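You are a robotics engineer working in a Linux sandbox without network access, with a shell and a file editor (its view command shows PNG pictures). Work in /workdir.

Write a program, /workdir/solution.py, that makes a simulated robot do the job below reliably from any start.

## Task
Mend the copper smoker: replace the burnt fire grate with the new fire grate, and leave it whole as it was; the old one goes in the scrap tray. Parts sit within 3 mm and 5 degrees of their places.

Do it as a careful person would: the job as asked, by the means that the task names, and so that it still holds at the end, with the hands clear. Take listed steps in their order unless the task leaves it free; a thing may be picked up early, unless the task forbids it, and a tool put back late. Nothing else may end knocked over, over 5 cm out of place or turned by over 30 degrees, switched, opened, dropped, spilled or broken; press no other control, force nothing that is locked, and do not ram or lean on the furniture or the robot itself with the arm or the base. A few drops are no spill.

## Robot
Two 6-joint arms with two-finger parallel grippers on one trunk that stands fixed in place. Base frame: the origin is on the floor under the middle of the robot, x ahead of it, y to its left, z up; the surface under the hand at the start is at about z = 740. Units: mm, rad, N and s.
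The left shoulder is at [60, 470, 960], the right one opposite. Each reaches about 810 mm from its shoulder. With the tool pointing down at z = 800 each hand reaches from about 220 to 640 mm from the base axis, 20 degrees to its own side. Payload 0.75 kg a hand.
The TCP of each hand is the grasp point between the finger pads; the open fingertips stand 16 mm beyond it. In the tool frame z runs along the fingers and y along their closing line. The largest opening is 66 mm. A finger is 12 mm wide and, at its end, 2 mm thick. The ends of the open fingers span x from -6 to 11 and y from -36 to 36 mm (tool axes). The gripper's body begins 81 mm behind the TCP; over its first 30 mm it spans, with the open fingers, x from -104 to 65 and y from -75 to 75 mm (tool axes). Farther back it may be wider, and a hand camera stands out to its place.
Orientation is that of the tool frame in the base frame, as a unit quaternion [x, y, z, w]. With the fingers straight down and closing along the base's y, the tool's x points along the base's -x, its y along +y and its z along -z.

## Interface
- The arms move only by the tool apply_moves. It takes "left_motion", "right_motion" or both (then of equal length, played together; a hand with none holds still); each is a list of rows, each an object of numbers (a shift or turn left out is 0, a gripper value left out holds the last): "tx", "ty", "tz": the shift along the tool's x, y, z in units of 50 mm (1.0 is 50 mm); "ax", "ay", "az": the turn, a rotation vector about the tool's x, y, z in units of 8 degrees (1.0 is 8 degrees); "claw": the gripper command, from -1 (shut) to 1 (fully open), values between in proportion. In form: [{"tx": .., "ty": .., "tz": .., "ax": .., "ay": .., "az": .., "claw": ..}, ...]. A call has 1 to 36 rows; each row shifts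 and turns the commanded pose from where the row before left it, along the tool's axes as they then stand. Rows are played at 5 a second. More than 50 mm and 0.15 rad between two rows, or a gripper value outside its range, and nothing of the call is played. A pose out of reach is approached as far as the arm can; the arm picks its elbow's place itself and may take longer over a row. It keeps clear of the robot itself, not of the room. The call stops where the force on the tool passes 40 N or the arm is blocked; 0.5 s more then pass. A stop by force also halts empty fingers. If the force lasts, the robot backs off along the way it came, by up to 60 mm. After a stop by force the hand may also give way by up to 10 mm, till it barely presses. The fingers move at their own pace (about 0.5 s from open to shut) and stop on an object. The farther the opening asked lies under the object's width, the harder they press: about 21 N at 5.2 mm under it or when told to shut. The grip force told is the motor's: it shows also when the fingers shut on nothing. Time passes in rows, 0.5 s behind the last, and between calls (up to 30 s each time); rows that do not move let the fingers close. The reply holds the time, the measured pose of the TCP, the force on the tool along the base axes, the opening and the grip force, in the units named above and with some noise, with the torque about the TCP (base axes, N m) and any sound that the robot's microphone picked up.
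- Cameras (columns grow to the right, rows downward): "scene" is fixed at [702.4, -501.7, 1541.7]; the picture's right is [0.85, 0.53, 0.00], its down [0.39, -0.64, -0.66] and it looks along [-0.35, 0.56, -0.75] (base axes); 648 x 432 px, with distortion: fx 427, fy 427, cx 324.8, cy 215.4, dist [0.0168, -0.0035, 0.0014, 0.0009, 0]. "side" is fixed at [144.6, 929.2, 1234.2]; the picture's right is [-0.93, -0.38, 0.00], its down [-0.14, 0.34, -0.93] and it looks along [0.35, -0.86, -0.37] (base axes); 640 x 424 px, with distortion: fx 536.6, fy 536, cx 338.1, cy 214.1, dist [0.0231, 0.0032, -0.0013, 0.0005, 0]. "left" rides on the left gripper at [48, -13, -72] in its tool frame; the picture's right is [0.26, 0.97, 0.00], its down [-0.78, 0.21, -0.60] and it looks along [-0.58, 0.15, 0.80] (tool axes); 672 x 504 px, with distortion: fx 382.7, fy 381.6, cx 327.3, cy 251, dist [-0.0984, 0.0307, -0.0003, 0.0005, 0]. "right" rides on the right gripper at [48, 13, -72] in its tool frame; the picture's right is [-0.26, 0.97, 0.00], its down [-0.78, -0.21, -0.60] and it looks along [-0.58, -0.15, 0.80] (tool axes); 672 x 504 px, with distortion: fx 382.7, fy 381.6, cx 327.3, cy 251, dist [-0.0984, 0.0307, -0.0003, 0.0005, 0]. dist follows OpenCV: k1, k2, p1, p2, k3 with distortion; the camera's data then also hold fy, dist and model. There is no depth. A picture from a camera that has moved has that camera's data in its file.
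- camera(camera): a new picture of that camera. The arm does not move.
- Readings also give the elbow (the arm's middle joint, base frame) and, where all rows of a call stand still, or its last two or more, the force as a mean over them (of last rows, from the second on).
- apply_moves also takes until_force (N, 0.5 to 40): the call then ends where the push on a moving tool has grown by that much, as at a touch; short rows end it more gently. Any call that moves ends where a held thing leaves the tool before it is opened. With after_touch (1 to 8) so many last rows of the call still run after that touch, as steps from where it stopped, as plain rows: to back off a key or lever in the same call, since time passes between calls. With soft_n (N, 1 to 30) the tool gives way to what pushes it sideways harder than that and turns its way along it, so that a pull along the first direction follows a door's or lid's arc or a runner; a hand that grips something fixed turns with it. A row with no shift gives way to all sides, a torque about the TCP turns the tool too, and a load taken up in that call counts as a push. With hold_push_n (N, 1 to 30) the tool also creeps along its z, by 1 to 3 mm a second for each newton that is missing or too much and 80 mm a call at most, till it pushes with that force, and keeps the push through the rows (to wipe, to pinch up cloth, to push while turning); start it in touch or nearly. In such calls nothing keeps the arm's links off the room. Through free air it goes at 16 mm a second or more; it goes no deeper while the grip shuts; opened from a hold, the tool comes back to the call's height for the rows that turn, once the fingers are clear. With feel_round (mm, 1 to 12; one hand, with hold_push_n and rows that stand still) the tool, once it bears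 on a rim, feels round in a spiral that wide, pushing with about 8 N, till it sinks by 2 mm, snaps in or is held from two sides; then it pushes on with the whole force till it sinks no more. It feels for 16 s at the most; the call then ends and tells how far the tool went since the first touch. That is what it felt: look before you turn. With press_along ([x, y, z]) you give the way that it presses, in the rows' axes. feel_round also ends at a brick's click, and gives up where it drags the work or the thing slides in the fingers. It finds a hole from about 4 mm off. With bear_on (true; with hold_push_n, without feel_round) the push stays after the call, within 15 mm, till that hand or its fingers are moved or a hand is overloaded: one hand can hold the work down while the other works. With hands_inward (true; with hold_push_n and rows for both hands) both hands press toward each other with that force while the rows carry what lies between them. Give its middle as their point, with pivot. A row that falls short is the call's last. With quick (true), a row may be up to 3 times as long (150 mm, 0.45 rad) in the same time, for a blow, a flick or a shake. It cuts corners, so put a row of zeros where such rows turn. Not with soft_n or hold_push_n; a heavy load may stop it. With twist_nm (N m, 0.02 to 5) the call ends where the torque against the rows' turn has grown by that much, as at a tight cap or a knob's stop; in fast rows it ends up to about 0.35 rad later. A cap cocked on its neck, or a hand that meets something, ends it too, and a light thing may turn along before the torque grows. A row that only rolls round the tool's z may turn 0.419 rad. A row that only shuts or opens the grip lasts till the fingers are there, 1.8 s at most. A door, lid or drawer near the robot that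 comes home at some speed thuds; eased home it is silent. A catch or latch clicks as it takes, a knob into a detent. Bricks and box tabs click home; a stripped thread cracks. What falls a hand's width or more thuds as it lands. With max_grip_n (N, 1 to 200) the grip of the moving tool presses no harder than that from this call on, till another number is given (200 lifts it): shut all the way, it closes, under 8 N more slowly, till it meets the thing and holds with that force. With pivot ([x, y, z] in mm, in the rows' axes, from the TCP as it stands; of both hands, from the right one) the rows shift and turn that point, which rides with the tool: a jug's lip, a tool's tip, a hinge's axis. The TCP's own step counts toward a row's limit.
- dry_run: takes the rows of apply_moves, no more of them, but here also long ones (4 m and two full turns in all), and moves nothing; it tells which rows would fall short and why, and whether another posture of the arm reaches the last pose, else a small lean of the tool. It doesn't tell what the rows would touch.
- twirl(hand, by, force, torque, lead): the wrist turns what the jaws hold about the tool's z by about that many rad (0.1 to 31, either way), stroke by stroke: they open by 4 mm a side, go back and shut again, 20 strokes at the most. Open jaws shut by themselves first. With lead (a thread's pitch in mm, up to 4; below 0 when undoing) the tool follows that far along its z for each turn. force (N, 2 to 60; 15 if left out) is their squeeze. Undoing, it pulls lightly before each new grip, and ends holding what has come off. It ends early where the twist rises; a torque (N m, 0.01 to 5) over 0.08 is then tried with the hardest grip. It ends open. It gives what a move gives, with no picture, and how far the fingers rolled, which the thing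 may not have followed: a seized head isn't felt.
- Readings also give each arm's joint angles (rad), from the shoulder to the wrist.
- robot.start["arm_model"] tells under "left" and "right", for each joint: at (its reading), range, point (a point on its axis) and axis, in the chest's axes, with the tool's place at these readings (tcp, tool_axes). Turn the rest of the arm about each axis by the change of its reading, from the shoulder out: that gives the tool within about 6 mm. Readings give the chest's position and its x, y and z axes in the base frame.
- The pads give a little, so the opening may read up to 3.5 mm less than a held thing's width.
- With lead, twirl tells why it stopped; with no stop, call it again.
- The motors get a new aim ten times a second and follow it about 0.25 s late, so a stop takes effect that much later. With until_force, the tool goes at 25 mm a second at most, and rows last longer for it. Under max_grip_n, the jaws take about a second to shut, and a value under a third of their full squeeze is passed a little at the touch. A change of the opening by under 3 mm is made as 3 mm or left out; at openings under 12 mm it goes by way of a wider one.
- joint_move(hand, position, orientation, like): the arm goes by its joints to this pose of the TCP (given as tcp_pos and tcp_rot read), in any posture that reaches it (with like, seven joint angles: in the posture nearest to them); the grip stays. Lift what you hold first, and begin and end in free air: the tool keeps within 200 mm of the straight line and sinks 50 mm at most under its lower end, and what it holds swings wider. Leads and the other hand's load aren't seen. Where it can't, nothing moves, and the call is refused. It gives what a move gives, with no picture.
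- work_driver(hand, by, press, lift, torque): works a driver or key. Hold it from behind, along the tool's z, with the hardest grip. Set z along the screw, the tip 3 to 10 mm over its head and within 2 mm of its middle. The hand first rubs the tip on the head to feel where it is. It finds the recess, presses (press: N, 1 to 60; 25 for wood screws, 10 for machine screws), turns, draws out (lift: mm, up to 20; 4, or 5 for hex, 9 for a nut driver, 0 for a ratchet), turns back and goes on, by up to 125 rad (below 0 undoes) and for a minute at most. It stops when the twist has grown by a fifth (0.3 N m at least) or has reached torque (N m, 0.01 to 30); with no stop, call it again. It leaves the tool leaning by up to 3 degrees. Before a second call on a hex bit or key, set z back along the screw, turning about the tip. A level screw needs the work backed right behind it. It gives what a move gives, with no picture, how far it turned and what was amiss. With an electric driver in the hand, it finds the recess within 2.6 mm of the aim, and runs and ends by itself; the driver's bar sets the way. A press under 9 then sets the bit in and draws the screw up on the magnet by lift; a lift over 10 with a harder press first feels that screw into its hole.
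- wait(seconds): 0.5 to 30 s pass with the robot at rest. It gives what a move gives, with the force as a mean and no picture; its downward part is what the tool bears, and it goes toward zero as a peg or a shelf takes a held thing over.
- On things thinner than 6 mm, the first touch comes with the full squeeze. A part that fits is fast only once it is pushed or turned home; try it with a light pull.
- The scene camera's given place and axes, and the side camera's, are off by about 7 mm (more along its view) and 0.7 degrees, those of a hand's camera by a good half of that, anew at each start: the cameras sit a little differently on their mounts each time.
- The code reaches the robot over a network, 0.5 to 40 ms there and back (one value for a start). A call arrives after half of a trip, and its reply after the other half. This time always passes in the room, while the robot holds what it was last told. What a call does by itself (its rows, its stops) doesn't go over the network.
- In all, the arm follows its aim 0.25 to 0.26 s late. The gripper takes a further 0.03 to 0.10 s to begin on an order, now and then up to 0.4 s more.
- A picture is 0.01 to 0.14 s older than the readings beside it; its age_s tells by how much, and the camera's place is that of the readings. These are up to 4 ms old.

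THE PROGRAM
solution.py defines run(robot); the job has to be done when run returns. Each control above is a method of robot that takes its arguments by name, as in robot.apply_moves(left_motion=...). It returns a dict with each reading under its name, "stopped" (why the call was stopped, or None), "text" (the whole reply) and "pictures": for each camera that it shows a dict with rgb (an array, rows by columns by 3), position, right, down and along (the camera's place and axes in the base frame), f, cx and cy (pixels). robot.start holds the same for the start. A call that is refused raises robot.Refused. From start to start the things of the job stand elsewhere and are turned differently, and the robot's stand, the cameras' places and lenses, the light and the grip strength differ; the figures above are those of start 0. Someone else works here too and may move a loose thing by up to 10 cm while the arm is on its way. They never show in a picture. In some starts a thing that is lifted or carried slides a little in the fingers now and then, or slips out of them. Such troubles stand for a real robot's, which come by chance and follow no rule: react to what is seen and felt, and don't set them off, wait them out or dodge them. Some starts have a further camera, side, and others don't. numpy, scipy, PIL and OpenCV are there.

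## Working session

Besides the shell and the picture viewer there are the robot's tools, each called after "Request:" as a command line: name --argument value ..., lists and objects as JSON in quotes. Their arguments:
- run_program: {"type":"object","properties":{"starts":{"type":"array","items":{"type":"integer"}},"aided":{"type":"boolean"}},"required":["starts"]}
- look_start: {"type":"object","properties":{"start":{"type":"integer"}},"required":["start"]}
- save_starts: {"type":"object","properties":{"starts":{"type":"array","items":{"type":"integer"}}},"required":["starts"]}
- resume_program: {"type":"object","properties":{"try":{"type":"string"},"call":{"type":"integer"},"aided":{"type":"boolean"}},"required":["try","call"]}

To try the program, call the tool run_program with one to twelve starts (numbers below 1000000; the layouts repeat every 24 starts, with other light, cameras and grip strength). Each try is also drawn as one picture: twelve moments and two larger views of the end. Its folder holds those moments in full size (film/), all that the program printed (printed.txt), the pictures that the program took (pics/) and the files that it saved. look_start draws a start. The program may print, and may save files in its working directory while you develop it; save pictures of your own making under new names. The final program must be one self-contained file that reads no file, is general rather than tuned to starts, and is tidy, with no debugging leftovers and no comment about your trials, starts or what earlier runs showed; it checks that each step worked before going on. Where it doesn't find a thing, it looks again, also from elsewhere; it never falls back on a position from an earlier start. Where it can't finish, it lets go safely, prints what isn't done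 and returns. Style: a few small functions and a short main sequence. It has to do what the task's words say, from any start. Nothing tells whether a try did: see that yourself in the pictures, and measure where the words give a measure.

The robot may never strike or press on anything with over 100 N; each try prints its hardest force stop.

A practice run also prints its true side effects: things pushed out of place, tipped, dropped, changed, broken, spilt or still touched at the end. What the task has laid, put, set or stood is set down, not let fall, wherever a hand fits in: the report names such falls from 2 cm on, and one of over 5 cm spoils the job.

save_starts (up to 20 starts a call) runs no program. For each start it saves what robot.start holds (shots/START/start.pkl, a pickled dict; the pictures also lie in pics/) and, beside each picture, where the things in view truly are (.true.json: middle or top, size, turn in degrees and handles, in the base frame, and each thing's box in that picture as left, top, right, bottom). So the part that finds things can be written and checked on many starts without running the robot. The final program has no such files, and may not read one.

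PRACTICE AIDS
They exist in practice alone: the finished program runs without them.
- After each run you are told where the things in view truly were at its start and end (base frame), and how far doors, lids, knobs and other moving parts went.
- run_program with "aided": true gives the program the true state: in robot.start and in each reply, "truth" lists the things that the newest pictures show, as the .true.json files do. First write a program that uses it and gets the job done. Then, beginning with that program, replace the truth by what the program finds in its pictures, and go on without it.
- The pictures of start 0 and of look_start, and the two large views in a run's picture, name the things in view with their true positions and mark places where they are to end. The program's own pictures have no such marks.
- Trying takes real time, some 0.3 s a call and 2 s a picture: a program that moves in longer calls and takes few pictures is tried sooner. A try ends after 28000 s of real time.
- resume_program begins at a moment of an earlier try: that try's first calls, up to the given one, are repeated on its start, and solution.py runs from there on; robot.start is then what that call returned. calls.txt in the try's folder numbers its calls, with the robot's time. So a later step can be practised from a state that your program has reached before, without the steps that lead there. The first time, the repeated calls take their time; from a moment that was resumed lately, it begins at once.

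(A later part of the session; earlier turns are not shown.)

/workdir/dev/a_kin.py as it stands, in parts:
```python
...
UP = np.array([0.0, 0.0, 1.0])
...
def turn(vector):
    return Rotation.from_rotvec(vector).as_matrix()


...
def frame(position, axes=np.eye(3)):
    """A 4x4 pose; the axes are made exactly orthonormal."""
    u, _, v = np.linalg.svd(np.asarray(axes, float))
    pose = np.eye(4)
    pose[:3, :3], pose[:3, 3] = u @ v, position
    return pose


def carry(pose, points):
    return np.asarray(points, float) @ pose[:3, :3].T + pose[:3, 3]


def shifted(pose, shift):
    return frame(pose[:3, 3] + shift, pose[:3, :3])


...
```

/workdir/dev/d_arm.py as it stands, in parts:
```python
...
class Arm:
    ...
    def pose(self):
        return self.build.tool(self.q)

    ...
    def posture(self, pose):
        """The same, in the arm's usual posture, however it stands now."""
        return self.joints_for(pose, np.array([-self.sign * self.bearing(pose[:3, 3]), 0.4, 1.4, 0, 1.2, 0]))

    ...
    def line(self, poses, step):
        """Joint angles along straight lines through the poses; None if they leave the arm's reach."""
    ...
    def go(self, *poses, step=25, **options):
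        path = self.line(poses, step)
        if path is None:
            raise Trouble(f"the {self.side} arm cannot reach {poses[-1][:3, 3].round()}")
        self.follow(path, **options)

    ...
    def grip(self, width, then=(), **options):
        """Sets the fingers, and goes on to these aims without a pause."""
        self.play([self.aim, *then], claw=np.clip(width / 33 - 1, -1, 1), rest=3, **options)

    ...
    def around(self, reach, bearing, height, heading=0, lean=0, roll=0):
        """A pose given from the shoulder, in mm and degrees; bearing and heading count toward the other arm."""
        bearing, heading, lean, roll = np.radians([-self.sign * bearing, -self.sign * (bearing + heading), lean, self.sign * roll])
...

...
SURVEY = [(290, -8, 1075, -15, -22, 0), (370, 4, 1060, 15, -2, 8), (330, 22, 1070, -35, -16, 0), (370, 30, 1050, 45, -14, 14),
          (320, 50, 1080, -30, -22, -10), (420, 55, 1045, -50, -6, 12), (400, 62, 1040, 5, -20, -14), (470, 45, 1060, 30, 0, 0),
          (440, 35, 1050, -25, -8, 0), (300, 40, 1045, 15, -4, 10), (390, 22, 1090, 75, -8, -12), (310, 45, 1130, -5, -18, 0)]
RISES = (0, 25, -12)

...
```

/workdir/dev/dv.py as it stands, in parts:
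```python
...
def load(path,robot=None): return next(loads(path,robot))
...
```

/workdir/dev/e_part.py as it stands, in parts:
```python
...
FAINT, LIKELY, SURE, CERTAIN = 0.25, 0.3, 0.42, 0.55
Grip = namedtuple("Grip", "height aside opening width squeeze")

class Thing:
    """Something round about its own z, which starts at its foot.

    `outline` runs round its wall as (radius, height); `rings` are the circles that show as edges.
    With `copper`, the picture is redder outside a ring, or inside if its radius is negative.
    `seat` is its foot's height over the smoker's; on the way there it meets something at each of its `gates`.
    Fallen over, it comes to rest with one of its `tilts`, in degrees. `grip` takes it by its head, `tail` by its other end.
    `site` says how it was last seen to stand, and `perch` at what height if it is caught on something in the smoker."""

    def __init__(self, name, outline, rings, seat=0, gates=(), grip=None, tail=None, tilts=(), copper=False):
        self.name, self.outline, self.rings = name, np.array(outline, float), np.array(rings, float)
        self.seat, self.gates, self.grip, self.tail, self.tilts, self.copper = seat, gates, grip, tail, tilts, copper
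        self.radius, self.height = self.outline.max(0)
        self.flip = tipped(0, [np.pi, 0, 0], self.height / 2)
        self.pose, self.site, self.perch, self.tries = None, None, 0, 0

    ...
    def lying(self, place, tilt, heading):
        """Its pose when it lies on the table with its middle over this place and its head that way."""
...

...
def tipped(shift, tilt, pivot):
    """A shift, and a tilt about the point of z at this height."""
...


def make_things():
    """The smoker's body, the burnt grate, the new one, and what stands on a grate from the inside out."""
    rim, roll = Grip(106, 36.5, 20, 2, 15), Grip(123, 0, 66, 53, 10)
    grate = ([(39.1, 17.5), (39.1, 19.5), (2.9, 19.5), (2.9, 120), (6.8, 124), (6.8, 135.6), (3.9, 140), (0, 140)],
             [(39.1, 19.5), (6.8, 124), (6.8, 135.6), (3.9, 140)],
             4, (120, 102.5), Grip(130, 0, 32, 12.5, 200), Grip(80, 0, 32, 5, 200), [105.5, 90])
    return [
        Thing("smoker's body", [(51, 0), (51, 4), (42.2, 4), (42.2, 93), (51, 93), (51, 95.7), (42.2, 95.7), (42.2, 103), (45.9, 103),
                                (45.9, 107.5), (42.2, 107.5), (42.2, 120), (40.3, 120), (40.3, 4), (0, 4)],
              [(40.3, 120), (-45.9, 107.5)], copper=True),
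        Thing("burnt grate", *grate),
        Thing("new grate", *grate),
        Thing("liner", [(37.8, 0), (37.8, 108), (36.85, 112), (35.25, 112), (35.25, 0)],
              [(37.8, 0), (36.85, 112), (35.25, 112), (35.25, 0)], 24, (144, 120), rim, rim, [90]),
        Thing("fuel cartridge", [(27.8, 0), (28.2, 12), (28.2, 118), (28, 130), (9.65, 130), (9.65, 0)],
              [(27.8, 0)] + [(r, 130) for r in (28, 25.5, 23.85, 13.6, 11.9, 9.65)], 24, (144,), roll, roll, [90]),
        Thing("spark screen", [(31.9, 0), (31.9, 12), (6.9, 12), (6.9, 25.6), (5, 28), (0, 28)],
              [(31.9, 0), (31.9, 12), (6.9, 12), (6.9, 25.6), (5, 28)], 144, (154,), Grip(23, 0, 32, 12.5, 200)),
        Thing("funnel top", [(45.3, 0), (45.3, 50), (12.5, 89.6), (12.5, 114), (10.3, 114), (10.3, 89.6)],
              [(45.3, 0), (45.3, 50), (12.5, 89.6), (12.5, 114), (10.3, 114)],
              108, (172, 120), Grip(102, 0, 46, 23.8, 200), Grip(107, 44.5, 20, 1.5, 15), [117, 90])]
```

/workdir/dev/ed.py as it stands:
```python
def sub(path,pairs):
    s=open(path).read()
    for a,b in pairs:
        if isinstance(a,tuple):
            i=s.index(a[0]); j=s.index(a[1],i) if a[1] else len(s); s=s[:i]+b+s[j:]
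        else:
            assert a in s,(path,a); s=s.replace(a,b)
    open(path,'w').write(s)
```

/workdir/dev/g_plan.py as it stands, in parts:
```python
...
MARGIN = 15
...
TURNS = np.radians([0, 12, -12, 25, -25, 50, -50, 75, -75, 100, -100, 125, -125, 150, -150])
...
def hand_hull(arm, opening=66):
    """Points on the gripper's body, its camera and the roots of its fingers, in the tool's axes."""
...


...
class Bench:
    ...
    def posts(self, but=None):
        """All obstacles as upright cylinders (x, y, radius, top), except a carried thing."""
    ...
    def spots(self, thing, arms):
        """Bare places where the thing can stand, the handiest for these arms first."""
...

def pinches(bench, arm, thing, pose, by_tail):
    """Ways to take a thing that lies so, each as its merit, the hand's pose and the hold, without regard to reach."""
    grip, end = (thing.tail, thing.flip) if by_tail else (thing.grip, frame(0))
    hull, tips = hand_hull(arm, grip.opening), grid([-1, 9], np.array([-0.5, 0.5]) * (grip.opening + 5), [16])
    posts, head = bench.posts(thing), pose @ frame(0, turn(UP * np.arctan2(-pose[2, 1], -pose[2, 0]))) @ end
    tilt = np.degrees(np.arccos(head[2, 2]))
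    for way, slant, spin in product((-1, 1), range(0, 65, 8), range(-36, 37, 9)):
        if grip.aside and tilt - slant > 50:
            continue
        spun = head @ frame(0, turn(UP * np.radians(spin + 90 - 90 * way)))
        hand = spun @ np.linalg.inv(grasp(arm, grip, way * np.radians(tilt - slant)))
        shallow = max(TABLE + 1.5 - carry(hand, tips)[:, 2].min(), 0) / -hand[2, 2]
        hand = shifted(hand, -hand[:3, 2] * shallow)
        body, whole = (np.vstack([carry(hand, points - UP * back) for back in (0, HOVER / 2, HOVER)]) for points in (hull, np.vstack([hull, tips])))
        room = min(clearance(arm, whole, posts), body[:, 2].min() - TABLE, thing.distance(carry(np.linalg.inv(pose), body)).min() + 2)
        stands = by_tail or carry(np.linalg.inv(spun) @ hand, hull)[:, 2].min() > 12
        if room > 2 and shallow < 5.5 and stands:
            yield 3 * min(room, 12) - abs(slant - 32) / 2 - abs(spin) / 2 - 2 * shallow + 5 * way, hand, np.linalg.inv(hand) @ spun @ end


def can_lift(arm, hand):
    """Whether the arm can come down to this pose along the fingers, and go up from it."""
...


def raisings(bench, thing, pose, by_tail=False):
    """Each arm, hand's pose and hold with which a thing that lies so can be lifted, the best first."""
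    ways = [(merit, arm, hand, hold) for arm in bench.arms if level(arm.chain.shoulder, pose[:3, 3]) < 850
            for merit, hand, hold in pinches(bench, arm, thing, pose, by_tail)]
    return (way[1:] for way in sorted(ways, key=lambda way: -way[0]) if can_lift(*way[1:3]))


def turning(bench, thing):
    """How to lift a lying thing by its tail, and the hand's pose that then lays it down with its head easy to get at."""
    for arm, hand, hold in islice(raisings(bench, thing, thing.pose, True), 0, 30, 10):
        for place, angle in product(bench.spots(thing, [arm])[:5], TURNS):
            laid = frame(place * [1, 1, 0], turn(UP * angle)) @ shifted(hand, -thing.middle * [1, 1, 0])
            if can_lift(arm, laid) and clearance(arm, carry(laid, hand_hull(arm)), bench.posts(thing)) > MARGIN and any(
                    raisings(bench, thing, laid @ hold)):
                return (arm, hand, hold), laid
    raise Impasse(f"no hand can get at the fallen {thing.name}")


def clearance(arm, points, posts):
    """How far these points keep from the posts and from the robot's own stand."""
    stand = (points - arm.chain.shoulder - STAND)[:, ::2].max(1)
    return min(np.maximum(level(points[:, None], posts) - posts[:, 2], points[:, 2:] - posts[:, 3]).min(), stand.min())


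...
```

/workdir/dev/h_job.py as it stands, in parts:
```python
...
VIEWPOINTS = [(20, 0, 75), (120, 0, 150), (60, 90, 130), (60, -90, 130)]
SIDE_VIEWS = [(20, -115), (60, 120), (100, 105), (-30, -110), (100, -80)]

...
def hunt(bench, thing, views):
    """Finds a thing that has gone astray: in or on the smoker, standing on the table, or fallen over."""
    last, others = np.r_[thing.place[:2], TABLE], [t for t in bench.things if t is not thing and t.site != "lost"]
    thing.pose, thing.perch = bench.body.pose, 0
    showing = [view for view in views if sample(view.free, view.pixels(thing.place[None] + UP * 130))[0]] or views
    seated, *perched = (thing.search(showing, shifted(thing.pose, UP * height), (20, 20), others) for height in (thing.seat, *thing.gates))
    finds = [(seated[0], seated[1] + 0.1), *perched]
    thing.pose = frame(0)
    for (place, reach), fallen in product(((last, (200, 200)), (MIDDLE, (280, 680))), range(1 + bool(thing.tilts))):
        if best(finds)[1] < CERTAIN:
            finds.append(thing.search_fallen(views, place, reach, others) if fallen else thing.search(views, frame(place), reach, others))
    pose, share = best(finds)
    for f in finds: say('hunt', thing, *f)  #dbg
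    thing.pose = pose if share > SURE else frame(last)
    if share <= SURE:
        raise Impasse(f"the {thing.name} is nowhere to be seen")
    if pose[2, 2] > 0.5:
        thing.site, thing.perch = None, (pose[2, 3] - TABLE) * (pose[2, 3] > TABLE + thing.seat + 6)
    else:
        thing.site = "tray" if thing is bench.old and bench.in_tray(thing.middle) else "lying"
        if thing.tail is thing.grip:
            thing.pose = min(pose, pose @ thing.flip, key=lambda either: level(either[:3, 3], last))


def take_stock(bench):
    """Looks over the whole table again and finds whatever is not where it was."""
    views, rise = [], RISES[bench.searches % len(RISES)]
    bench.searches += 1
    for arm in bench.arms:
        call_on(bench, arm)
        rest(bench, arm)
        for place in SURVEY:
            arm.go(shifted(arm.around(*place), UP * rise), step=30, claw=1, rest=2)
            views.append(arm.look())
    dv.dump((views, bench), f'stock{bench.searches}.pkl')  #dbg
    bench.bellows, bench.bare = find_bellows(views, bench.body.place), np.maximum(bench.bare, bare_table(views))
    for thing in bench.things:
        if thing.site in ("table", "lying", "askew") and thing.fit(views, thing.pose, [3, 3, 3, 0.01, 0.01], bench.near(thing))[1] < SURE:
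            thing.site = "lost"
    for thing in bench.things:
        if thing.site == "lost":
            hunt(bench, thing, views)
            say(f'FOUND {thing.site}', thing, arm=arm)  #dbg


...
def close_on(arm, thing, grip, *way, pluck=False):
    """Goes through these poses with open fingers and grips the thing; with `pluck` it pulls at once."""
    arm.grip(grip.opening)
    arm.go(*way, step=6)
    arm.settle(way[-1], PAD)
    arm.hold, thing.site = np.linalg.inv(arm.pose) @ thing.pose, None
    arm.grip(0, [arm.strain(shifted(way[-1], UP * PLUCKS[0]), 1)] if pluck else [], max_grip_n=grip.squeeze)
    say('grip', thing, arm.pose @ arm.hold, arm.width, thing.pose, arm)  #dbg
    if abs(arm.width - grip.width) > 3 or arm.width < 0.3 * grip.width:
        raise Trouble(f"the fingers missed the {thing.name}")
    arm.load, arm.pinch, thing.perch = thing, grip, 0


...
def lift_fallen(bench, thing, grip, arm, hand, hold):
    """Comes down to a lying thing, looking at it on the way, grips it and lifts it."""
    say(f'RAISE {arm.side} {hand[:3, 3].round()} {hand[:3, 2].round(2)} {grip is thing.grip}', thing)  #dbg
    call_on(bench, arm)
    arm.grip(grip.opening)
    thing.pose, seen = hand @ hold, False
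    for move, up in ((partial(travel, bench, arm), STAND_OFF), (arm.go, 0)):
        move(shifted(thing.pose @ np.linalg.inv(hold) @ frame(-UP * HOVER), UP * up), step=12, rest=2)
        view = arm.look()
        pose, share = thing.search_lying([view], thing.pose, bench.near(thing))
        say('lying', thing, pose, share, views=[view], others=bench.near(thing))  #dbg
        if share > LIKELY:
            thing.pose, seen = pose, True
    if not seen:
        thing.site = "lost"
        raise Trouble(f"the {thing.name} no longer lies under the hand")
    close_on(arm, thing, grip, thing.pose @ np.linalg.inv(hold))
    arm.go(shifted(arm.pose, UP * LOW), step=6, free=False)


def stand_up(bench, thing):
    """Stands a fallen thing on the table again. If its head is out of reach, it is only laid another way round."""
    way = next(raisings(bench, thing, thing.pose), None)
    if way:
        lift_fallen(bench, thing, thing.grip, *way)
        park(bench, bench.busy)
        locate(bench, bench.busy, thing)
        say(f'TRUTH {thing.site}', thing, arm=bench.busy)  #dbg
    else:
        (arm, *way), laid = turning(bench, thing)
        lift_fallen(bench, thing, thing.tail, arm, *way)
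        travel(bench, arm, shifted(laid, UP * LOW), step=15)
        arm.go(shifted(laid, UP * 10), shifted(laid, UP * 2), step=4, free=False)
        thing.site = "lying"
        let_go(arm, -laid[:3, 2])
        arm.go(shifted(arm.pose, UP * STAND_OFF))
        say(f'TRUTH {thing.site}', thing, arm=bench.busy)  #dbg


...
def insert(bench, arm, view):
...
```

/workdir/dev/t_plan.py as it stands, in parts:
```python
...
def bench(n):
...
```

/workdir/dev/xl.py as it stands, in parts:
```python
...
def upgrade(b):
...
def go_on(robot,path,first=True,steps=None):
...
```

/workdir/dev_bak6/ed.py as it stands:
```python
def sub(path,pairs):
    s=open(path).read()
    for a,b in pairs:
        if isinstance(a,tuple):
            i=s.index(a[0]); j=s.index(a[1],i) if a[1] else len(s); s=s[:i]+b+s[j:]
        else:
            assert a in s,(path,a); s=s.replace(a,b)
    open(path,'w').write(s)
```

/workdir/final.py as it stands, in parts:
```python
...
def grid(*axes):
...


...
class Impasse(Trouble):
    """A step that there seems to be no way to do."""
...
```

```bash
cd /workdir; cat > /tmp/e1.py <<'E'
from ed import sub
sub('/workdir/dev/e_part.py',[
('Grip = namedtuple("Grip", "height aside opening width squeeze")','Grip = namedtuple("Grip", "height aside opening width squeeze leeway", defaults=[3])'),
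('''`grip` takes it by its head, `tail` by its other end.
''','''`grip` takes it by its head;
    `tail` takes it by its other end and is given in the axes `end`, which are its own upside down if left out.
'''),
('tail=None, tilts=(), copper=False):','tail=None, tilts=(), end=None, copper=False):'),
('self.flip = tipped(0, [np.pi, 0, 0], self.height / 2)','self.end = tipped(0, [np.pi, 0, 0], self.height / 2) if end is None else end'),
('Grip(80, 0, 32, 5, 200), [105.5, 90])','Grip(31, 0, 50, 2, 200, 20), [105.5, 90],\n             frame(UP * 18.5, [[0, 0, -1], [-1, 0, 0], [0, 1, 0]]))'),
])
sub('/workdir/dev/g_plan.py',[
('(thing.tail, thing.flip) if','(thing.tail, thing.end) if'),
('''    posts, head = bench.posts(thing), pose @ frame(0, turn(UP * np.arctan2(-pose[2, 1], -pose[2, 0]))) @ end
    tilt = np.degrees(np.arccos(head[2, 2]))
''','''    posts, downward = bench.posts(thing), np.arctan2(-pose[2, 1], -pose[2, 0])
    tilt = np.degrees(np.arccos((pose @ frame(0, turn(UP * downward)) @ end)[2, 2]))
'''),
('''        spun = head @ frame(0, turn(UP * np.radians(spin + 90 - 90 * way)))
        hand = spun @ np.linalg.inv(''','''        spun, about = (frame(0, turn(UP * angle)) for angle in (downward + np.radians(spin), np.radians(90 - 90 * way)))
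        hand = pose @ spun @ end @ about @ np.linalg.inv('''),
('carry(np.linalg.inv(spun) @ hand, hull)','carry(np.linalg.inv(pose) @ hand, hull)'),
('np.linalg.inv(hand) @ spun @ end','np.linalg.inv(hand) @ pose @ spun @ about'),
])
sub('/workdir/dev/h_job.py',[
('pose @ thing.flip','pose @ thing.end'),
('abs(arm.width - grip.width) > 3 or','abs(arm.width - grip.width) > grip.leeway or'),
('for place in SURVEY:\n            arm.go(shifted(arm.around(*place), UP * rise), step=30, claw=1','for place in SURVEY + CLOSE_BY:\n            arm.go(shifted(arm.around(*place), UP * rise), step=30, claw=1'),
('SIDE_VIEWS = [','CLOSE_BY = [(380, 63, 1060, 27, -20, 0), (440, 66, 1045, 30, -14, 8), (400, 55, 1050, 50, -16, -8), (300, 55, 1080, 32, -20, 0)]\nSIDE_VIEWS = ['),
])
sub('/workdir/dev/d_arm.py',[('RISES = (0, 25, -12)','RISES = (0, -12, 8)')])
E
./py /tmp/e1.py; grep -n "def frame" -A6 dev/a_kin.py
cat > /tmp/a6.py <<'E'
from xl import *
import time,g_plan,e_part
views,b=load('/workdir/runs/076_start101/stock1.pkl'); upgrade(b)
t=b.old
p=t.lying(np.array([222,76,740.]),np.radians(105.5),np.radians(111)); print(p[:3,3])
t.pose=p; t.site='lying'
w=list(raisings(b,t,p,True)); print(len(w),[(a.side,h[:3,3].round(),h[:3,2].round(2),h[:3,1].round(2)) for a,h,_ in w[:3]])
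t0=time.time(); (arm,hand,hold),laid=turning(b,t); print(arm.side,hand,(laid@hold),time.time()-t0)
# reach of the search path
for arm in b.arms:
  for rise in RISES:
    q=arm.q; arm.q=arm.posture(arm.home); ok=[]
    for pl in SURVEY+CLOSE_BY:
        path=arm.line([shifted(arm.around(*pl),UP*rise)],30); ok.append(int(path is not None))
        if path: arm.q=path[-1]
    ok.append(int(arm.line([arm.home],30) is not None)); arm.q=q; print(arm.side,rise,ok)
E
./py /tmp/a6.py
```

```text
29:def frame(position, axes=np.eye(3)):
30-    """A 4x4 pose; the axes are made exactly orthonormal."""
31-    u, _, v = np.linalg.svd(np.asarray(axes, float))
32-    pose = np.eye(4)
33-    pose[:3, :3], pose[:3, 3] = u @ v, position
34-    return pose
35-
[246.17  13.03 782.89]
30 [('left', array([229.,  37., 816.]), array([-0.03, -0.29, -0.96]), array([ 0.35, -0.9 ,  0.27])), ('left', array([240.,  41., 815.]), array([ 0.09, -0.25, -0.96]), array([-0.35,  0.9 , -0.27])), ('left', array([235.,  39., 815.]), array([ 0.1 , -0.25, -0.96]), array([-0.35,  0.9 , -0.27]))]
left [[  0.94   0.35  -0.03 228.79]
 [  0.32  -0.9   -0.29  36.63]
 [ -0.13   0.27  -0.96 815.6 ]
 [  0.     0.     0.     1.  ]] [[ -0.3    0.66  -0.69 452.52]
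 [  0.07   0.74   0.67 469.14]
 [  0.95   0.15  -0.27 782.89]
 [  0.     0.     0.     1.  ]] 1.2238304615020752
left 0 [1, 1, 1, 1, 1, 1, 1, 1, 1, 1, 1, 1, 1, 1, 1, 1, 1]
left -12 [1, 1, 1, 1, 1, 1, 1, 1, 1, 1, 1, 1, 1, 1, 1, 1, 1]
left 8 [1, 1, 1, 1, 1, 1, 1, 1, 1, 1, 1, 1, 1, 1, 1, 1, 1]
right 0 [1, 1, 1, 1, 1, 1, 1, 1, 1, 1, 1, 1, 1, 1, 1, 1, 1]
right -12 [1, 1, 1, 1, 1, 1, 1, 1, 1, 1, 1, 1, 1, 1, 1, 1, 1]
right 8 [1, 1, 1, 1, 1, 1, 1, 1, 1, 1, 1, 1, 1, 1, 1, 1, 1]
```

```bash
cd /workdir; cat > /tmp/e2.py <<'E'
from ed import sub
sub('/workdir/dev/g_plan.py',[
('''            if can_lift(arm, laid) and clearance(arm, carry(laid, hand_hull(arm)), bench.posts(thing)) > MARGIN and any(
                    raisings(bench, thing, laid @ hold)):
''','''            room = min(clearance(arm, carry(laid, hand_hull(arm)), posts), clearance(arm, carry(laid @ hold, axis), posts) - thing.radius)
            if room > MARGIN and can_lift(arm, laid) and any(raisings(bench, thing, laid @ hold)):
'''),
('''    for arm, hand, hold in islice(raisings''','''    posts, axis = bench.posts(thing), grid([0], [0], np.linspace(0, thing.height, 5))
    for arm, hand, hold in islice(raisings'''),
('bench.spots(thing, [arm])[:5], TURNS','bench.spots(thing, [arm])[:8], TURNS'),
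])
E
./py /tmp/e2.py; cat > /tmp/a7.py <<'E'
from xl import *
import time,g_plan,e_part
views,b=load('/workdir/runs/076_start101/stock1.pkl'); upgrade(b)
t=b.old; t.site='lying'
disc=(t.tail,t.end); rod=(Grip(80,0,32,5,200),tipped(0,[np.pi,0,0],70))
rng=np.random.default_rng(1); res=[]
t0=time.time()
while len(res)<120 and time.time()-t0<500:
    pl=np.array([rng.uniform(200,600),rng.uniform(-350,350),740]); h=rng.uniform(0,6.28)
    p=t.lying(pl,np.radians(105.5),h); t.pose=p
    pts=carry(p,np.vstack([grid([0],[0],np.linspace(0,140,8)),grid([0],[-39,39],[18])]))
    if clearance(b.arms[0],pts,b.posts(t))<5: continue
    head=any(raisings(b,t,p)); r=[head]
    if not head:
        for g in (rod,disc):
            t.tail,t.end=g; r.append(any(raisings(b,t,p,True)))
        print(pl[:2].round(),round(np.degrees(h)),r)
    res.append(r)
print(len(res),sum(r[0] for r in res),[sum(r[k] for r in res if len(r)>1) for k in (1,2)])
E
./py /tmp/a7.py
```

```text
[312. -10.] 353 [False, True, True]
[585. 157.] 195 [False, True, True]
[511.  79.] 330 [False, True, False]
[266. -87.] 114 [False, True, True]
[490. 108.] 155 [False, True, True]
[547.  92.] 292 [False, True, True]
[346. -36.] 132 [False, True, True]
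[ 244. -208.] 102 [False, True, True]
[589. 192.] 285 [False, True, True]
[504.  68.] 330 [False, True, False]
[476.   0.] 28 [False, True, True]
[402. 200.] 106 [False, False, True]
[508.  18.] 54 [False, True, True]
[586. -69.] 106 [False, True, True]
[275. -75.] 83 [False, True, True]
[536. -77.] 351 [False, True, True]
[353.   3.] 6 [False, True, True]
[442. 214.] 227 [False, True, True]
[545. 163.] 217 [False, False, True]
[262.   7.] 52 [False, True, True]
[287. -60.] 167 [False, True, True]
[585. 177.] 122 [False, True, True]
[253. -79.] 122 [False, True, True]
[550. -57.] 30 [False, True, True]
[571.  86.] 42 [False, True, True]
[587. -29.] 301 [False, True, True]
[579. 104.] 210 [False, True, True]
[ 279. -180.] 178 [False, True, True]
[270. -10.] 135 [False, True, True]
[449.  -1.] 13 [False, True, True]
[264. -41.] 158 [False, True, True]
[ 282. -103.] 195 [False, True, True]
[578. 219.] 352 [False, True, False]
[279. -16.] 139 [False, True, True]
[595. -66.] 108 [False, True, True]
[ 287. -125.] 195 [False, True, True]
[473. -42.] 150 [False, True, True]
[304. -76.] 192 [False, True, True]
[ 263. -157.] 151 [False, True, True]
[484. 156.] 290 [False, False, True]
[557. -57.] 95 [False, True, True]
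[517. 123.] 152 [False, True, True]
[ 234. -131.] 92 [False, True, True]
[417.  -2.] 74 [False, True, False]
[374. 260.] 138 [False, False, True]
[402. 301.] 84 [False, False, True]
[592. 162.] 299 [False, True, True]
[ 287. -104.] 138 [False, True, True]
[ 349. -268.] 189 [False, True, True]
[540. 148.] 72 [False, True, True]
[253. -12.] 129 [False, True, True]
[373. 271.] 301 [False, False, True]
[319. -79.] 60 [False, True, True]
[ 323. -107.] 69 [False, True, True]
[589. 236.] 4 [False, False, False]
[581. -10.] 19 [False, True, True]
[536. 169.] 349 [False, False, True]
[503. 144.] 318 [False, False, True]
[542. 253.] 133 [False, True, True]
[ 287. -119.] 45 [False, True, True]
[545. -65.] 53 [False, True, True]
[594.  14.] 332 [False, True, True]
[355. 267.] 120 [False, False, True]
[530.  81.] 184 [False, True, True]
[595.  67.] 207 [False, True, True]
[581. 117.] 110 [False, False, True]
[515. 230.] 104 [False, False, True]
[391. 295.] 91 [False, False, True]
[448. -39.] 23 [False, True, True]
[ 289. -270.] 203 [False, True, True]
120 50 [57, 65]
```

```bash
cd /workdir; cat > /tmp/e3.py <<'E'
from ed import sub
sub('/workdir/dev/e_part.py',[
('"height aside opening width squeeze leeway", defaults=[3])','"height aside opening width squeeze axes leeway", defaults=[np.eye(4), 3])'),
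('''`grip` takes it by its head;
    `tail` takes it by its other end and is given in the axes `end`, which are its own upside down if left out.
''','''`grip` takes it by its head,
    and its `tails` take it elsewhere, each given in axes of its own. A `tube` is alike at both ends.
'''),
('tail=None, tilts=(), end=None, copper=False):','tilts=(), tails=(), tube=False, copper=False):'),
('self.seat, self.gates, self.grip, self.tail, self.tilts, self.copper = seat, gates, grip, tail, tilts, copper',
 'self.seat, self.gates, self.grip, self.tilts, self.tube, self.copper = seat, gates, grip, tilts, tube, copper'),
('self.end = tipped(0, [np.pi, 0, 0], self.height / 2) if end is None else end','self.tails = [grip._replace(axes=upended(self.height))] if tube else tails'),
('''def make_things():''','''def upended(height):
    return tipped(0, [np.pi, 0, 0], height / 2)


def make_things():'''),
('''    rim, roll = Grip(106, 36.5, 20, 2, 15), Grip(123, 0, 66, 53, 10)
''','''    by_stem = Grip(80, 0, 32, 5, 200, upended(140))
    by_disc = Grip(31, 0, 50, 2, 200, frame(UP * 18.5, [[0, 0, -1], [-1, 0, 0], [0, 1, 0]]), leeway=20)
'''),
('Grip(31, 0, 50, 2, 200, 20), [105.5, 90],\n             frame(UP * 18.5, [[0, 0, -1], [-1, 0, 0], [0, 1, 0]]))','[105.5, 90], [by_stem, by_disc])'),
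('(144, 120), rim, rim, [90])','(144, 120), Grip(106, 36.5, 20, 2, 15), [90], tube=True)'),
('(144,), roll, roll, [90])','(144,), Grip(123, 0, 66, 53, 10), [90], tube=True)'),
('Grip(107, 44.5, 20, 1.5, 15), [117, 90])','[117, 90], [Grip(107, 44.5, 20, 1.5, 15, upended(114))])'),
])
sub('/workdir/dev/g_plan.py',[
('def pinches(bench, arm, thing, pose, by_tail):','def pinches(bench, arm, thing, pose, grip):'),
('    grip, end = (thing.tail, thing.end) if by_tail else (thing.grip, frame(0))\n',''),
('downward)) @ end)','downward)) @ grip.axes)'),
('spun @ end @ about','spun @ grip.axes @ about'),
('stands = by_tail or','stands = grip is not thing.grip or'),
('def raisings(bench, thing, pose, by_tail=False):','def raisings(bench, thing, pose, grip):'),
('pinches(bench, arm, thing, pose, by_tail)]','pinches(bench, arm, thing, pose, grip)]'),
(('def turning(','def clearance('),'''def turning(bench, thing):
    """How to lift a lying thing by a tail, and the hand's pose that then lays it down with its head easy to get at."""
    posts, axis = bench.posts(thing), grid([0], [0], np.linspace(0, thing.height, 5))
    ways = ((tail, *way) for tail in thing.tails for way in islice(raisings(bench, thing, thing.pose, tail), 0, 30, 10))
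    for tail, arm, hand, hold in ways:
        for place, angle in product(bench.spots(thing, [arm])[:8], TURNS):
            laid = frame(place * [1, 1, 0], turn(UP * angle)) @ shifted(hand, -thing.middle * [1, 1, 0])
            room = min(clearance(arm, carry(laid, hand_hull(arm)), posts), clearance(arm, carry(laid @ hold, axis), posts) - thing.radius)
            if room > MARGIN and can_lift(arm, laid) and any(raisings(bench, thing, laid @ hold, thing.grip)):
                return (tail, arm, hand, hold), laid
    raise Impasse(f"no hand can get at the fallen {thing.name}")


'''),
])
sub('/workdir/dev/h_job.py',[
('if thing.tail is thing.grip:','if thing.tube:'),
('pose @ thing.end,','pose @ upended(thing.height),'),
('raisings(bench, thing, thing.pose), None)','raisings(bench, thing, thing.pose, thing.grip), None)'),
('''        (arm, *way), laid = turning(bench, thing)
        lift_fallen(bench, thing, thing.tail, arm, *way)
''','''        (tail, arm, *way), laid = turning(bench, thing)
        lift_fallen(bench, thing, tail, arm, *way)
'''),
("{grip is thing.grip}","{grip.height}"),
])
E
./py /tmp/e3.py; sed -n '/^def make_things/,$p' dev/e_part.py; grep -n "bench.searches\|\.tail\b" dev/*.py | cut -c1-150
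cat > solution.py <<'E'
import sys; sys.path.insert(0,'/workdir/dev')
from xl import *
def run(robot): go_on(robot,'/workdir/runs/076_start101/ck188.pkl',first=False)
E
sed -n 186,190p runs/076_start101/calls.txt
```

```text
def make_things():
    """The smoker's body, the burnt grate, the new one, and what stands on a grate from the inside out."""
    by_stem = Grip(80, 0, 32, 5, 200, upended(140))
    by_disc = Grip(31, 0, 50, 2, 200, frame(UP * 18.5, [[0, 0, -1], [-1, 0, 0], [0, 1, 0]]), leeway=20)
    grate = ([(39.1, 17.5), (39.1, 19.5), (2.9, 19.5), (2.9, 120), (6.8, 124), (6.8, 135.6), (3.9, 140), (0, 140)],
             [(39.1, 19.5), (6.8, 124), (6.8, 135.6), (3.9, 140)],
             4, (120, 102.5), Grip(130, 0, 32, 12.5, 200), [105.5, 90], [by_stem, by_disc])
    return [
        Thing("smoker's body", [(51, 0), (51, 4), (42.2, 4), (42.2, 93), (51, 93), (51, 95.7), (42.2, 95.7), (42.2, 103), (45.9, 103),
                                (45.9, 107.5), (42.2, 107.5), (42.2, 120), (40.3, 120), (40.3, 4), (0, 4)],
              [(40.3, 120), (-45.9, 107.5)], copper=True),
        Thing("burnt grate", *grate),
        Thing("new grate", *grate),
        Thing("liner", [(37.8, 0), (37.8, 108), (36.85, 112), (35.25, 112), (35.25, 0)],
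              [(37.8, 0), (36.85, 112), (35.25, 112), (35.25, 0)], 24, (144, 120), Grip(106, 36.5, 20, 2, 15), [90], tube=True),
        Thing("fuel cartridge", [(27.8, 0), (28.2, 12), (28.2, 118), (28, 130), (9.65, 130), (9.65, 0)],
              [(27.8, 0)] + [(r, 130) for r in (28, 25.5, 23.85, 13.6, 11.9, 9.65)], 24, (144,), Grip(123, 0, 66, 53, 10), [90], tube=True),
        Thing("spark screen", [(31.9, 0), (31.9, 12), (6.9, 12), (6.9, 25.6), (5, 28), (0, 28)],
              [(31.9, 0), (31.9, 12), (6.9, 12), (6.9, 25.6), (5, 28)], 144, (154,), Grip(23, 0, 32, 12.5, 200)),
        Thing("funnel top", [(45.3, 0), (45.3, 50), (12.5, 89.6), (12.5, 114), (10.3, 114), (10.3, 89.6)],
              [(45.3, 0), (45.3, 50), (12.5, 89.6), (12.5, 114), (10.3, 114)],
              108, (172, 120), Grip(102, 0, 46, 23.8, 200), [117, 90], [Grip(107, 44.5, 20, 1.5, 15, upended(114))])]
dev/h_job.py:129:    views, rise = [], RISES[bench.searches % len(RISES)]
dev/h_job.py:130:    bench.searches += 1
dev/h_job.py:137:    dv.dump((views, bench), f'stock{bench.searches}.pkl')  #dbg
186 393.8 s camera
187 397.1 s apply_moves
188 397.1 s camera
189 405.8 s apply_moves
190 412.0 s apply_moves
```

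Request:
resume_program --try "076_start101" --call 187

```text
start 101: the program ran to its end; ended at 1741 s after 588 calls; force stops 0; side effects: none; picture: runs/077_start101/film.png
truly, at the start (base frame, mm): copper smoker middle [342.0, 122.0, 807.0], turned -51.0 degrees; new fire grate middle [500.0, 194.0, 810.0], turned -69.0 degrees; fuel cartridge middle [320.0, 148.0, 829.0], turned -51.0 degrees; spark screen middle [320.0, 148.0, 898.0], turned -51.0 degrees; smoker funnel top middle [320.0, 148.0, 905.0], turned -51.0 degrees; scrap tray top [538.0, -242.0, 744.0], turned -118.0 degrees; scrap tray middle [538.0, -242.0, 757.0], turned -118.0 degrees
truly, at the end (base frame, mm): copper smoker middle [463.0, -31.0, 801.0], turned -28.0 degrees; new fire grate middle [390.0, 648.0, 764.0], turned 21.0 degrees; steel fire liner middle [260.0, 312.0, 796.0], turned -38.0 degrees; fuel cartridge middle [437.0, 312.0, 805.0], turned -23.0 degrees; spark screen middle [325.0, 600.0, 754.0], turned 26.0 degrees; smoker funnel top middle [341.0, 406.0, 797.0], turned 76.0 degrees; burnt fire grate middle [542.0, -245.0, 814.0], turned -86.0 degrees; scrap tray top [538.0, -242.0, 744.0], turned -118.0 degrees; smoker leaflet middle [602.0, 491.0, 873.0], turned -87.0 degrees; scrap tray middle [538.0, -242.0, 757.0], turned -118.0 degrees
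Mishap: the burnt grate is not where it was
Mishap: the smoker is not to be seen
Mishap: the smoker is not to be seen
  !! 419 stopped in row 7 (left hand): the held thing left the tool; the commanded pose is now the measured one {} []
SLIP new grate [402. 517. 784.] 930.0
Mishap: the new grate slipped out of the fingers
Mishap: the new grate is not where it was
Mishap: the new grate is nowhere to be seen
Mishap: the new grate is nowhere to be seen
Mishap: the new grate is nowhere to be seen
Mishap: the new grate is nowhere to be seen
Mishap: the new grate is nowhere to be seen
Not done: the new grate is not in place in the smoker; the liner is not in place in the smoker; the fuel cartridge is not in place in the smoker; the spark screen is not in place in the smoker; the funnel top is not in place in the smoker.
```

```bash
cd /workdir; cat runs/077_start101/log.txt | cut -c1-150 | head -120
```

```text
CK 188 smo
PLAN left 6 [260 -28 740] bur
rec bur @328.9 65.0 737.5 d(1.6 -5.3 -5.1) t(-0.0 -0.0) 0.18
WIDE bur @365.0 21.1 740.7 d(37.7 -49.2 -1.8) t(0.0 0.0) 0.25
rec bur @331.1 61.7 741.3 d(3.8 -8.6 -1.3) t(0.0 -0.0) 0.26
WIDE bur @332.3 50.0 739.2 d(4.9 -20.3 -3.4) t(-0.0 -0.0) 0.27
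rec bur @324.4 71.1 742.5 d(-2.9 0.8 -0.0) t(0.0 -0.0) 0.21
WIDE bur @432.6 70.3 737.6 d(105.3 -0.0 -5.0) t(0.0 -0.0) 0.27
rec bur @331.5 66.5 740.9 d(4.2 -3.8 -1.7) t(0.0 0.0) 0.35
WIDE bur @358.2 59.9 739.0 d(30.9 -10.5 -3.6) t(0.0 0.0) 0.41
rec bur @321.7 64.5 735.7 d(-5.6 -5.9 -6.9) t(-0.0 -0.0) 0.19
WIDE bur @298.2 98.5 740.0 d(-29.2 28.1 -2.6) t(0.0 0.0) 0.28
rec bur @330.4 62.9 744.3 d(3.1 -7.5 1.7) t(0.0 -0.0) 0.28
WIDE bur @331.7 61.0 737.4 d(4.4 -9.3 -5.2) t(-0.0 0.0) 0.29
rec bur @324.1 67.2 735.7 d(-3.3 -3.2 -6.9) t(0.0 -0.0) 0.23
WIDE bur @432.1 71.0 739.1 d(104.8 0.7 -3.4) t(0.0 0.0) 0.26
MISHAP the burnt grate is not where it was smo
hunt bur @343.9 120.5 746.7 d(343.9 120.5 746.7) t(0.0 -0.0) 0.18
hunt bur @313.7 132.4 854.7 d(313.7 132.4 854.7) t(-0.1 0.1) 0.16
hunt bur @317.4 144.5 842.4 d(317.4 144.5 842.4) t(-0.0 -0.2) 0.28
hunt bur @323.8 69.6 735.6 d(323.8 69.6 735.6) t(0.1 0.0) 0.24
hunt bur @246.8 12.4 783.3 d(246.8 12.4 783.3) t(-19.9 51.5) 0.73
FOUND lying bur F(5.1 7.9 2.3) n271  true None body None me 246.8 12.4 783.3
CK 271 smo
RAISE left [240.  40. 816.] [ 0.09 -0.25 -0.96] 31 bur
lying bur @245.9 12.0 783.6 d(-0.9 -0.5 0.2) t(-19.9 51.5) 0.66
lying bur @245.1 11.9 785.6 d(-0.8 -0.1 2.0) t(-19.5 51.4) 0.59
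grip bur @244.7 12.4 785.4 d(-0.4 0.5 -0.2) t(-19.6 51.4) 1.00 F(1.3 -5.9 0.2) n283 
TRUTH lying bur F(-0.4 3.7 -5.6) n292  true None body None me 270.0 39.1 785.2
CK 292 smo
RAISE right [254. -89. 762.] [-0.3   0.03 -0.95] 130 bur
lying bur @268.3 42.1 785.7 d(-1.7 3.1 0.5) t(-8.4 -54.5) 0.45
lying bur @266.4 43.2 785.7 d(-1.8 1.0 -0.0) t(-7.3 -54.7) 0.58
grip bur @265.0 43.6 785.7 d(-1.4 0.4 0.1) t(-7.0 -54.7) 12.50 F(2.5 1.2 6.1) n303 
hold bur @323.8 -125.9 783.3 d(0.1 -0.1 0.1) t(-0.2 0.4) 0.03 F(2.9 0.7 2.1) n309 
low bur @326.0 -123.7 774.8 d(2.0 0.3 0.9) t(-0.3 0.3) 12.50 F(-5.6 -2.5 4.6) n310 
low bur @323.4 -123.8 747.6 d(-0.6 0.2 -0.4) t(0.1 0.2) 12.50 F(-5.8 -2.7 6.3) n311 
low bur @323.0 -124.3 739.8 d(-1.0 -0.3 -0.2) t(0.3 0.1) 12.50 F(-6.3 -3.1 6.3) n312 
rec bur @322.3 -123.4 740.2 d(-0.7 0.9 0.4) t(0.0 -0.0) 0.73
TRUTH table bur F(-6.3 -8.7 -1.8) n317  true None body None me 322.3 -123.4 740.2
CK 317 smo
PLAN right 6 [ 540. -248.  744.] bur
rec bur @322.6 -123.2 739.3 d(0.3 0.3 -1.0) t(0.1 -0.0) 0.74
rec bur @321.5 -123.6 741.9 d(-1.1 -0.5 2.6) t(0.1 -0.1) 0.72
grip bur @321.7 -123.3 741.6 d(0.2 0.3 -0.3) t(0.1 -0.1) 12.50 F(1.7 0.6 8.6) n324 
hold bur @320.7 -125.4 779.1 d(1.0 1.1 -1.5) t(0.4 0.5) 0.74 F(0.6 0.6 -7.3) n327 
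tray 0.31 of 0.32 bur
hold bur @537.5 -248.5 787.6 d(0.2 0.1 -0.2) t(0.5 0.1) 0.65 F(-4.4 -2.3 -4.9) n331 
low bur @539.6 -248.3 776.4 d(-0.4 -0.3 -1.2) t(0.0 0.1) 12.50 F(1.3 1.5 4.0) n332 
low bur @539.8 -247.6 752.0 d(-0.2 0.4 0.0) t(0.3 -0.0) 12.50 F(1.3 0.6 3.2) n333 
low bur @539.2 -247.6 742.8 d(-0.8 0.4 -1.2) t(0.2 -0.1) 12.50 F(3.3 1.3 3.1) n334 
rec bur @539.6 -248.5 744.4 d(0.3 -0.9 1.5) t(-0.0 -0.1) 0.75
tray 0.61 of 0.66 bur
TRUTH tray bur F(0.2 0.7 -5.5) n339  true None body None me 539.6 -248.5 744.4
CK 339 smo
PLAN left 0 [318. 146. 744.] new
rec smo @324.0 149.5 740.0 d(6.3 3.8 -0.0) t(0.0 -0.0) 0.03
WIDE smo @368.5 23.8 740.0 d(50.8 -121.8 -0.0) t(-0.0 0.0) 0.13
rec new @499.0 190.0 739.8 d(-0.0 0.2 -0.1) t(0.1 0.0) 0.78
rec new @498.6 189.9 741.0 d(-0.3 -0.1 1.2) t(0.1 0.1) 0.72
grip new @499.1 190.2 740.7 d(0.4 0.3 -0.3) t(-0.0 0.0) 12.50 F(3.0 -1.0 8.2) n349 
hold new @498.5 190.8 780.2 d(0.5 -0.2 -1.2) t(0.3 -0.3) 0.69 F(3.9 -2.7 -4.3) n352 
hold new @215.7 89.4 881.5 d(-0.0 0.1 0.0) t(-0.1 0.4) 0.79 F(1.4 -2.9 4.7) n354 
rec smo @321.9 147.8 740.0 d(4.2 2.2 -0.0) t(0.0 0.0) 0.01
WIDE smo @398.7 173.3 740.0 d(81.0 27.7 -0.0) t(-0.0 -0.0) 0.10
hold new @250.1 54.0 881.7 d(0.0 0.0 -0.0) t(-0.1 0.1) 0.75 F(-5.6 12.4 -7.4) n356 
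rec smo @316.3 146.7 740.0 d(-1.5 1.0 -0.0) t(-0.0 0.0) 0.07
WIDE smo @411.2 161.5 740.0 d(93.5 15.8 -0.0) t(0.0 0.0) 0.08
hold new @377.1 268.1 897.3 d(0.0 0.1 0.0) t(-0.7 0.1) 0.73 F(7.5 -4.2 0.8) n358 
rec smo @320.7 149.7 740.0 d(3.0 4.0 -0.0) t(0.0 0.0) 0.01
WIDE smo @428.7 246.6 740.0 d(111.0 100.9 -0.0) t(-0.0 -0.0) 0.05
hold new @338.6 290.1 881.4 d(0.0 -0.0 -0.0) t(-0.0 -0.3) 0.73 F(9.5 -5.8 2.4) n360 
rec smo @322.7 140.7 740.0 d(5.0 -5.0 -0.0) t(-0.0 0.0) 0.00
WIDE smo @372.7 259.7 740.0 d(55.0 114.0 -0.0) t(-0.0 -0.0) 0.06
MISHAP the smoker is not to be seen smo
hold new @339.1 290.1 881.4 d(0.0 -0.0 0.0) t(-0.1 -0.3) 0.74 F(3.8 -3.4 0.0) n362 
hold new @402.5 518.7 785.1 d(0.0 0.4 -0.2) t(0.0 -0.3) 0.65 F(2.2 -0.3 4.2) n364 
low new @402.5 516.8 774.3 d(-1.5 0.8 -0.5) t(0.2 -0.3) 12.50 F(1.4 0.6 4.7) n365 
low new @403.7 518.2 747.6 d(-0.3 2.2 -0.4) t(-0.1 -0.3) 12.50 F(1.4 0.6 2.6) n366 
low new @403.7 517.5 740.5 d(-0.3 1.5 0.5) t(0.0 -0.3) 12.50 F(2.0 1.1 8.1) n367 
rec new @403.3 517.1 740.3 d(-0.4 -0.4 0.3) t(0.1 -0.2) 0.72
FOUND table new F(1.9 0.1 -6.5) n372  true None body None me 403.3 517.1 740.3
CK 372 smo
PLAN left 0 [318. 146. 744.] new
rec smo @323.9 151.4 740.0 d(6.2 5.7 -0.0) t(0.0 -0.0) 0.03
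WIDE smo @368.7 23.4 740.0 d(51.0 -122.3 -0.0) t(0.0 0.0) 0.13
rec new @403.1 516.9 741.8 d(-0.1 -0.2 1.5) t(0.0 -0.1) 0.77
rec new @403.0 517.3 741.6 d(-0.1 0.4 -0.3) t(0.1 -0.2) 0.80
grip new @404.2 516.5 742.2 d(1.2 -0.8 0.6) t(-0.1 -0.1) 12.50 F(-0.6 -0.7 -0.9) n383 
hold new @401.3 518.3 782.5 d(0.1 -0.1 -1.1) t(0.6 -0.1) 0.63 F(-1.6 -1.0 -7.9) n386 
hold new @216.1 92.4 878.5 d(-0.1 -0.1 -0.0) t(0.0 -0.2) 0.75 F(-4.4 11.3 -5.3) n389 
rec smo @321.8 151.7 740.0 d(4.0 6.0 -0.0) t(0.0 -0.0) 0.01
WIDE smo @291.3 29.3 740.0 d(-26.4 -116.3 -0.0) t(0.0 -0.0) 0.11
hold new @372.8 269.8 894.5 d(-0.0 -0.0 0.0) t(0.2 -0.3) 0.71 F(-9.2 4.6 -5.1) n391 
rec smo @311.8 149.7 740.0 d(-6.0 4.0 -0.0) t(0.0 0.0) 0.00
WIDE smo @441.7 248.5 740.0 d(123.9 102.8 -0.0) t(-0.0 -0.0) 0.05
hold new @249.1 55.3 880.9 d(0.0 0.0 -0.1) t(0.2 -0.2) 0.77 F(2.8 -3.1 4.7) n393 
rec smo @315.4 148.6 740.0 d(-2.4 3.0 -0.0) t(-0.0 -0.0) 0.06
WIDE smo @414.7 259.9 740.0 d(97.0 114.3 -0.0) t(-0.0 0.0) 0.07
hold new @338.4 290.4 879.2 d(-0.1 0.0 0.1) t(-0.1 -0.0) 0.74 F(9.2 -5.7 2.4) n395 
rec smo @311.7 140.7 740.0 d(-6.1 -5.0 -0.0) t(-0.0 0.0) 0.00
WIDE smo @340.9 215.5 740.0 d(23.1 69.8 -0.0) t(0.0 -0.0) 0.12
MISHAP the smoker is not to be seen smo
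hold new @338.6 290.8 879.0 d(0.1 -0.0 -0.1) t(-0.1 -0.0) 0.76 F(0.9 -2.3 -0.7) n397 
hold new @404.8 517.2 786.4 d(0.0 0.0 -0.1) t(-0.1 -0.2) 0.64 F(2.1 0.1 4.2) n399 
low new @404.1 517.2 776.8 d(0.1 1.2 0.5) t(-0.0 -0.3) 12.50 F(2.2 0.3 4.7) n400 
low new @404.8 517.8 747.8 d(0.8 1.8 -0.2) t(-0.2 -0.3) 12.50 F(2.2 0.0 4.3) n401 
low new @404.0 516.4 740.2 d(0.0 0.4 0.2) t(-0.1 -0.2) 12.50 F(2.6 0.9 6.7) n402 
rec new @403.0 516.3 741.8 d(-1.0 -0.1 1.8) t(-0.0 -0.1) 0.73
FOUND table new F(2.7 -0.1 -5.2) n407  true None body None me 403.0 516.3 741.8
CK 407 smo
PLAN left 0 [318. 146. 744.] new
rec smo @323.9 147.5 740.0 d(6.1 1.9 -0.0) t(0.0 -0.0) 0.03
WIDE smo @368.0 24.4 740.0 d(50.3 -121.2 -0.0) t(0.0 -0.0) 0.15
rec new @403.4 516.4 740.4 d(0.4 0.1 -1.3) t(0.1 -0.1) 0.72
rec new @403.4 516.4 741.6 d(-0.0 -0.0 1.1) t(0.1 -0.1) 0.80
grip new @404.1 516.4 741.5 d(0.7 0.0 -0.1) t(-0.1 -0.1) 12.50 F(8.4 0.1 0.6) n417 
MISHAP the new grate slipped out of the fingers smo
rec new @397.1 520.4 735.7 d(-4.9 3.4 -4.3) t(0.0 0.0) 0.05
WIDE new @519.6 481.6 743.8 d(117.6 -35.4 3.8) t(0.0 0.0) 0.30
```

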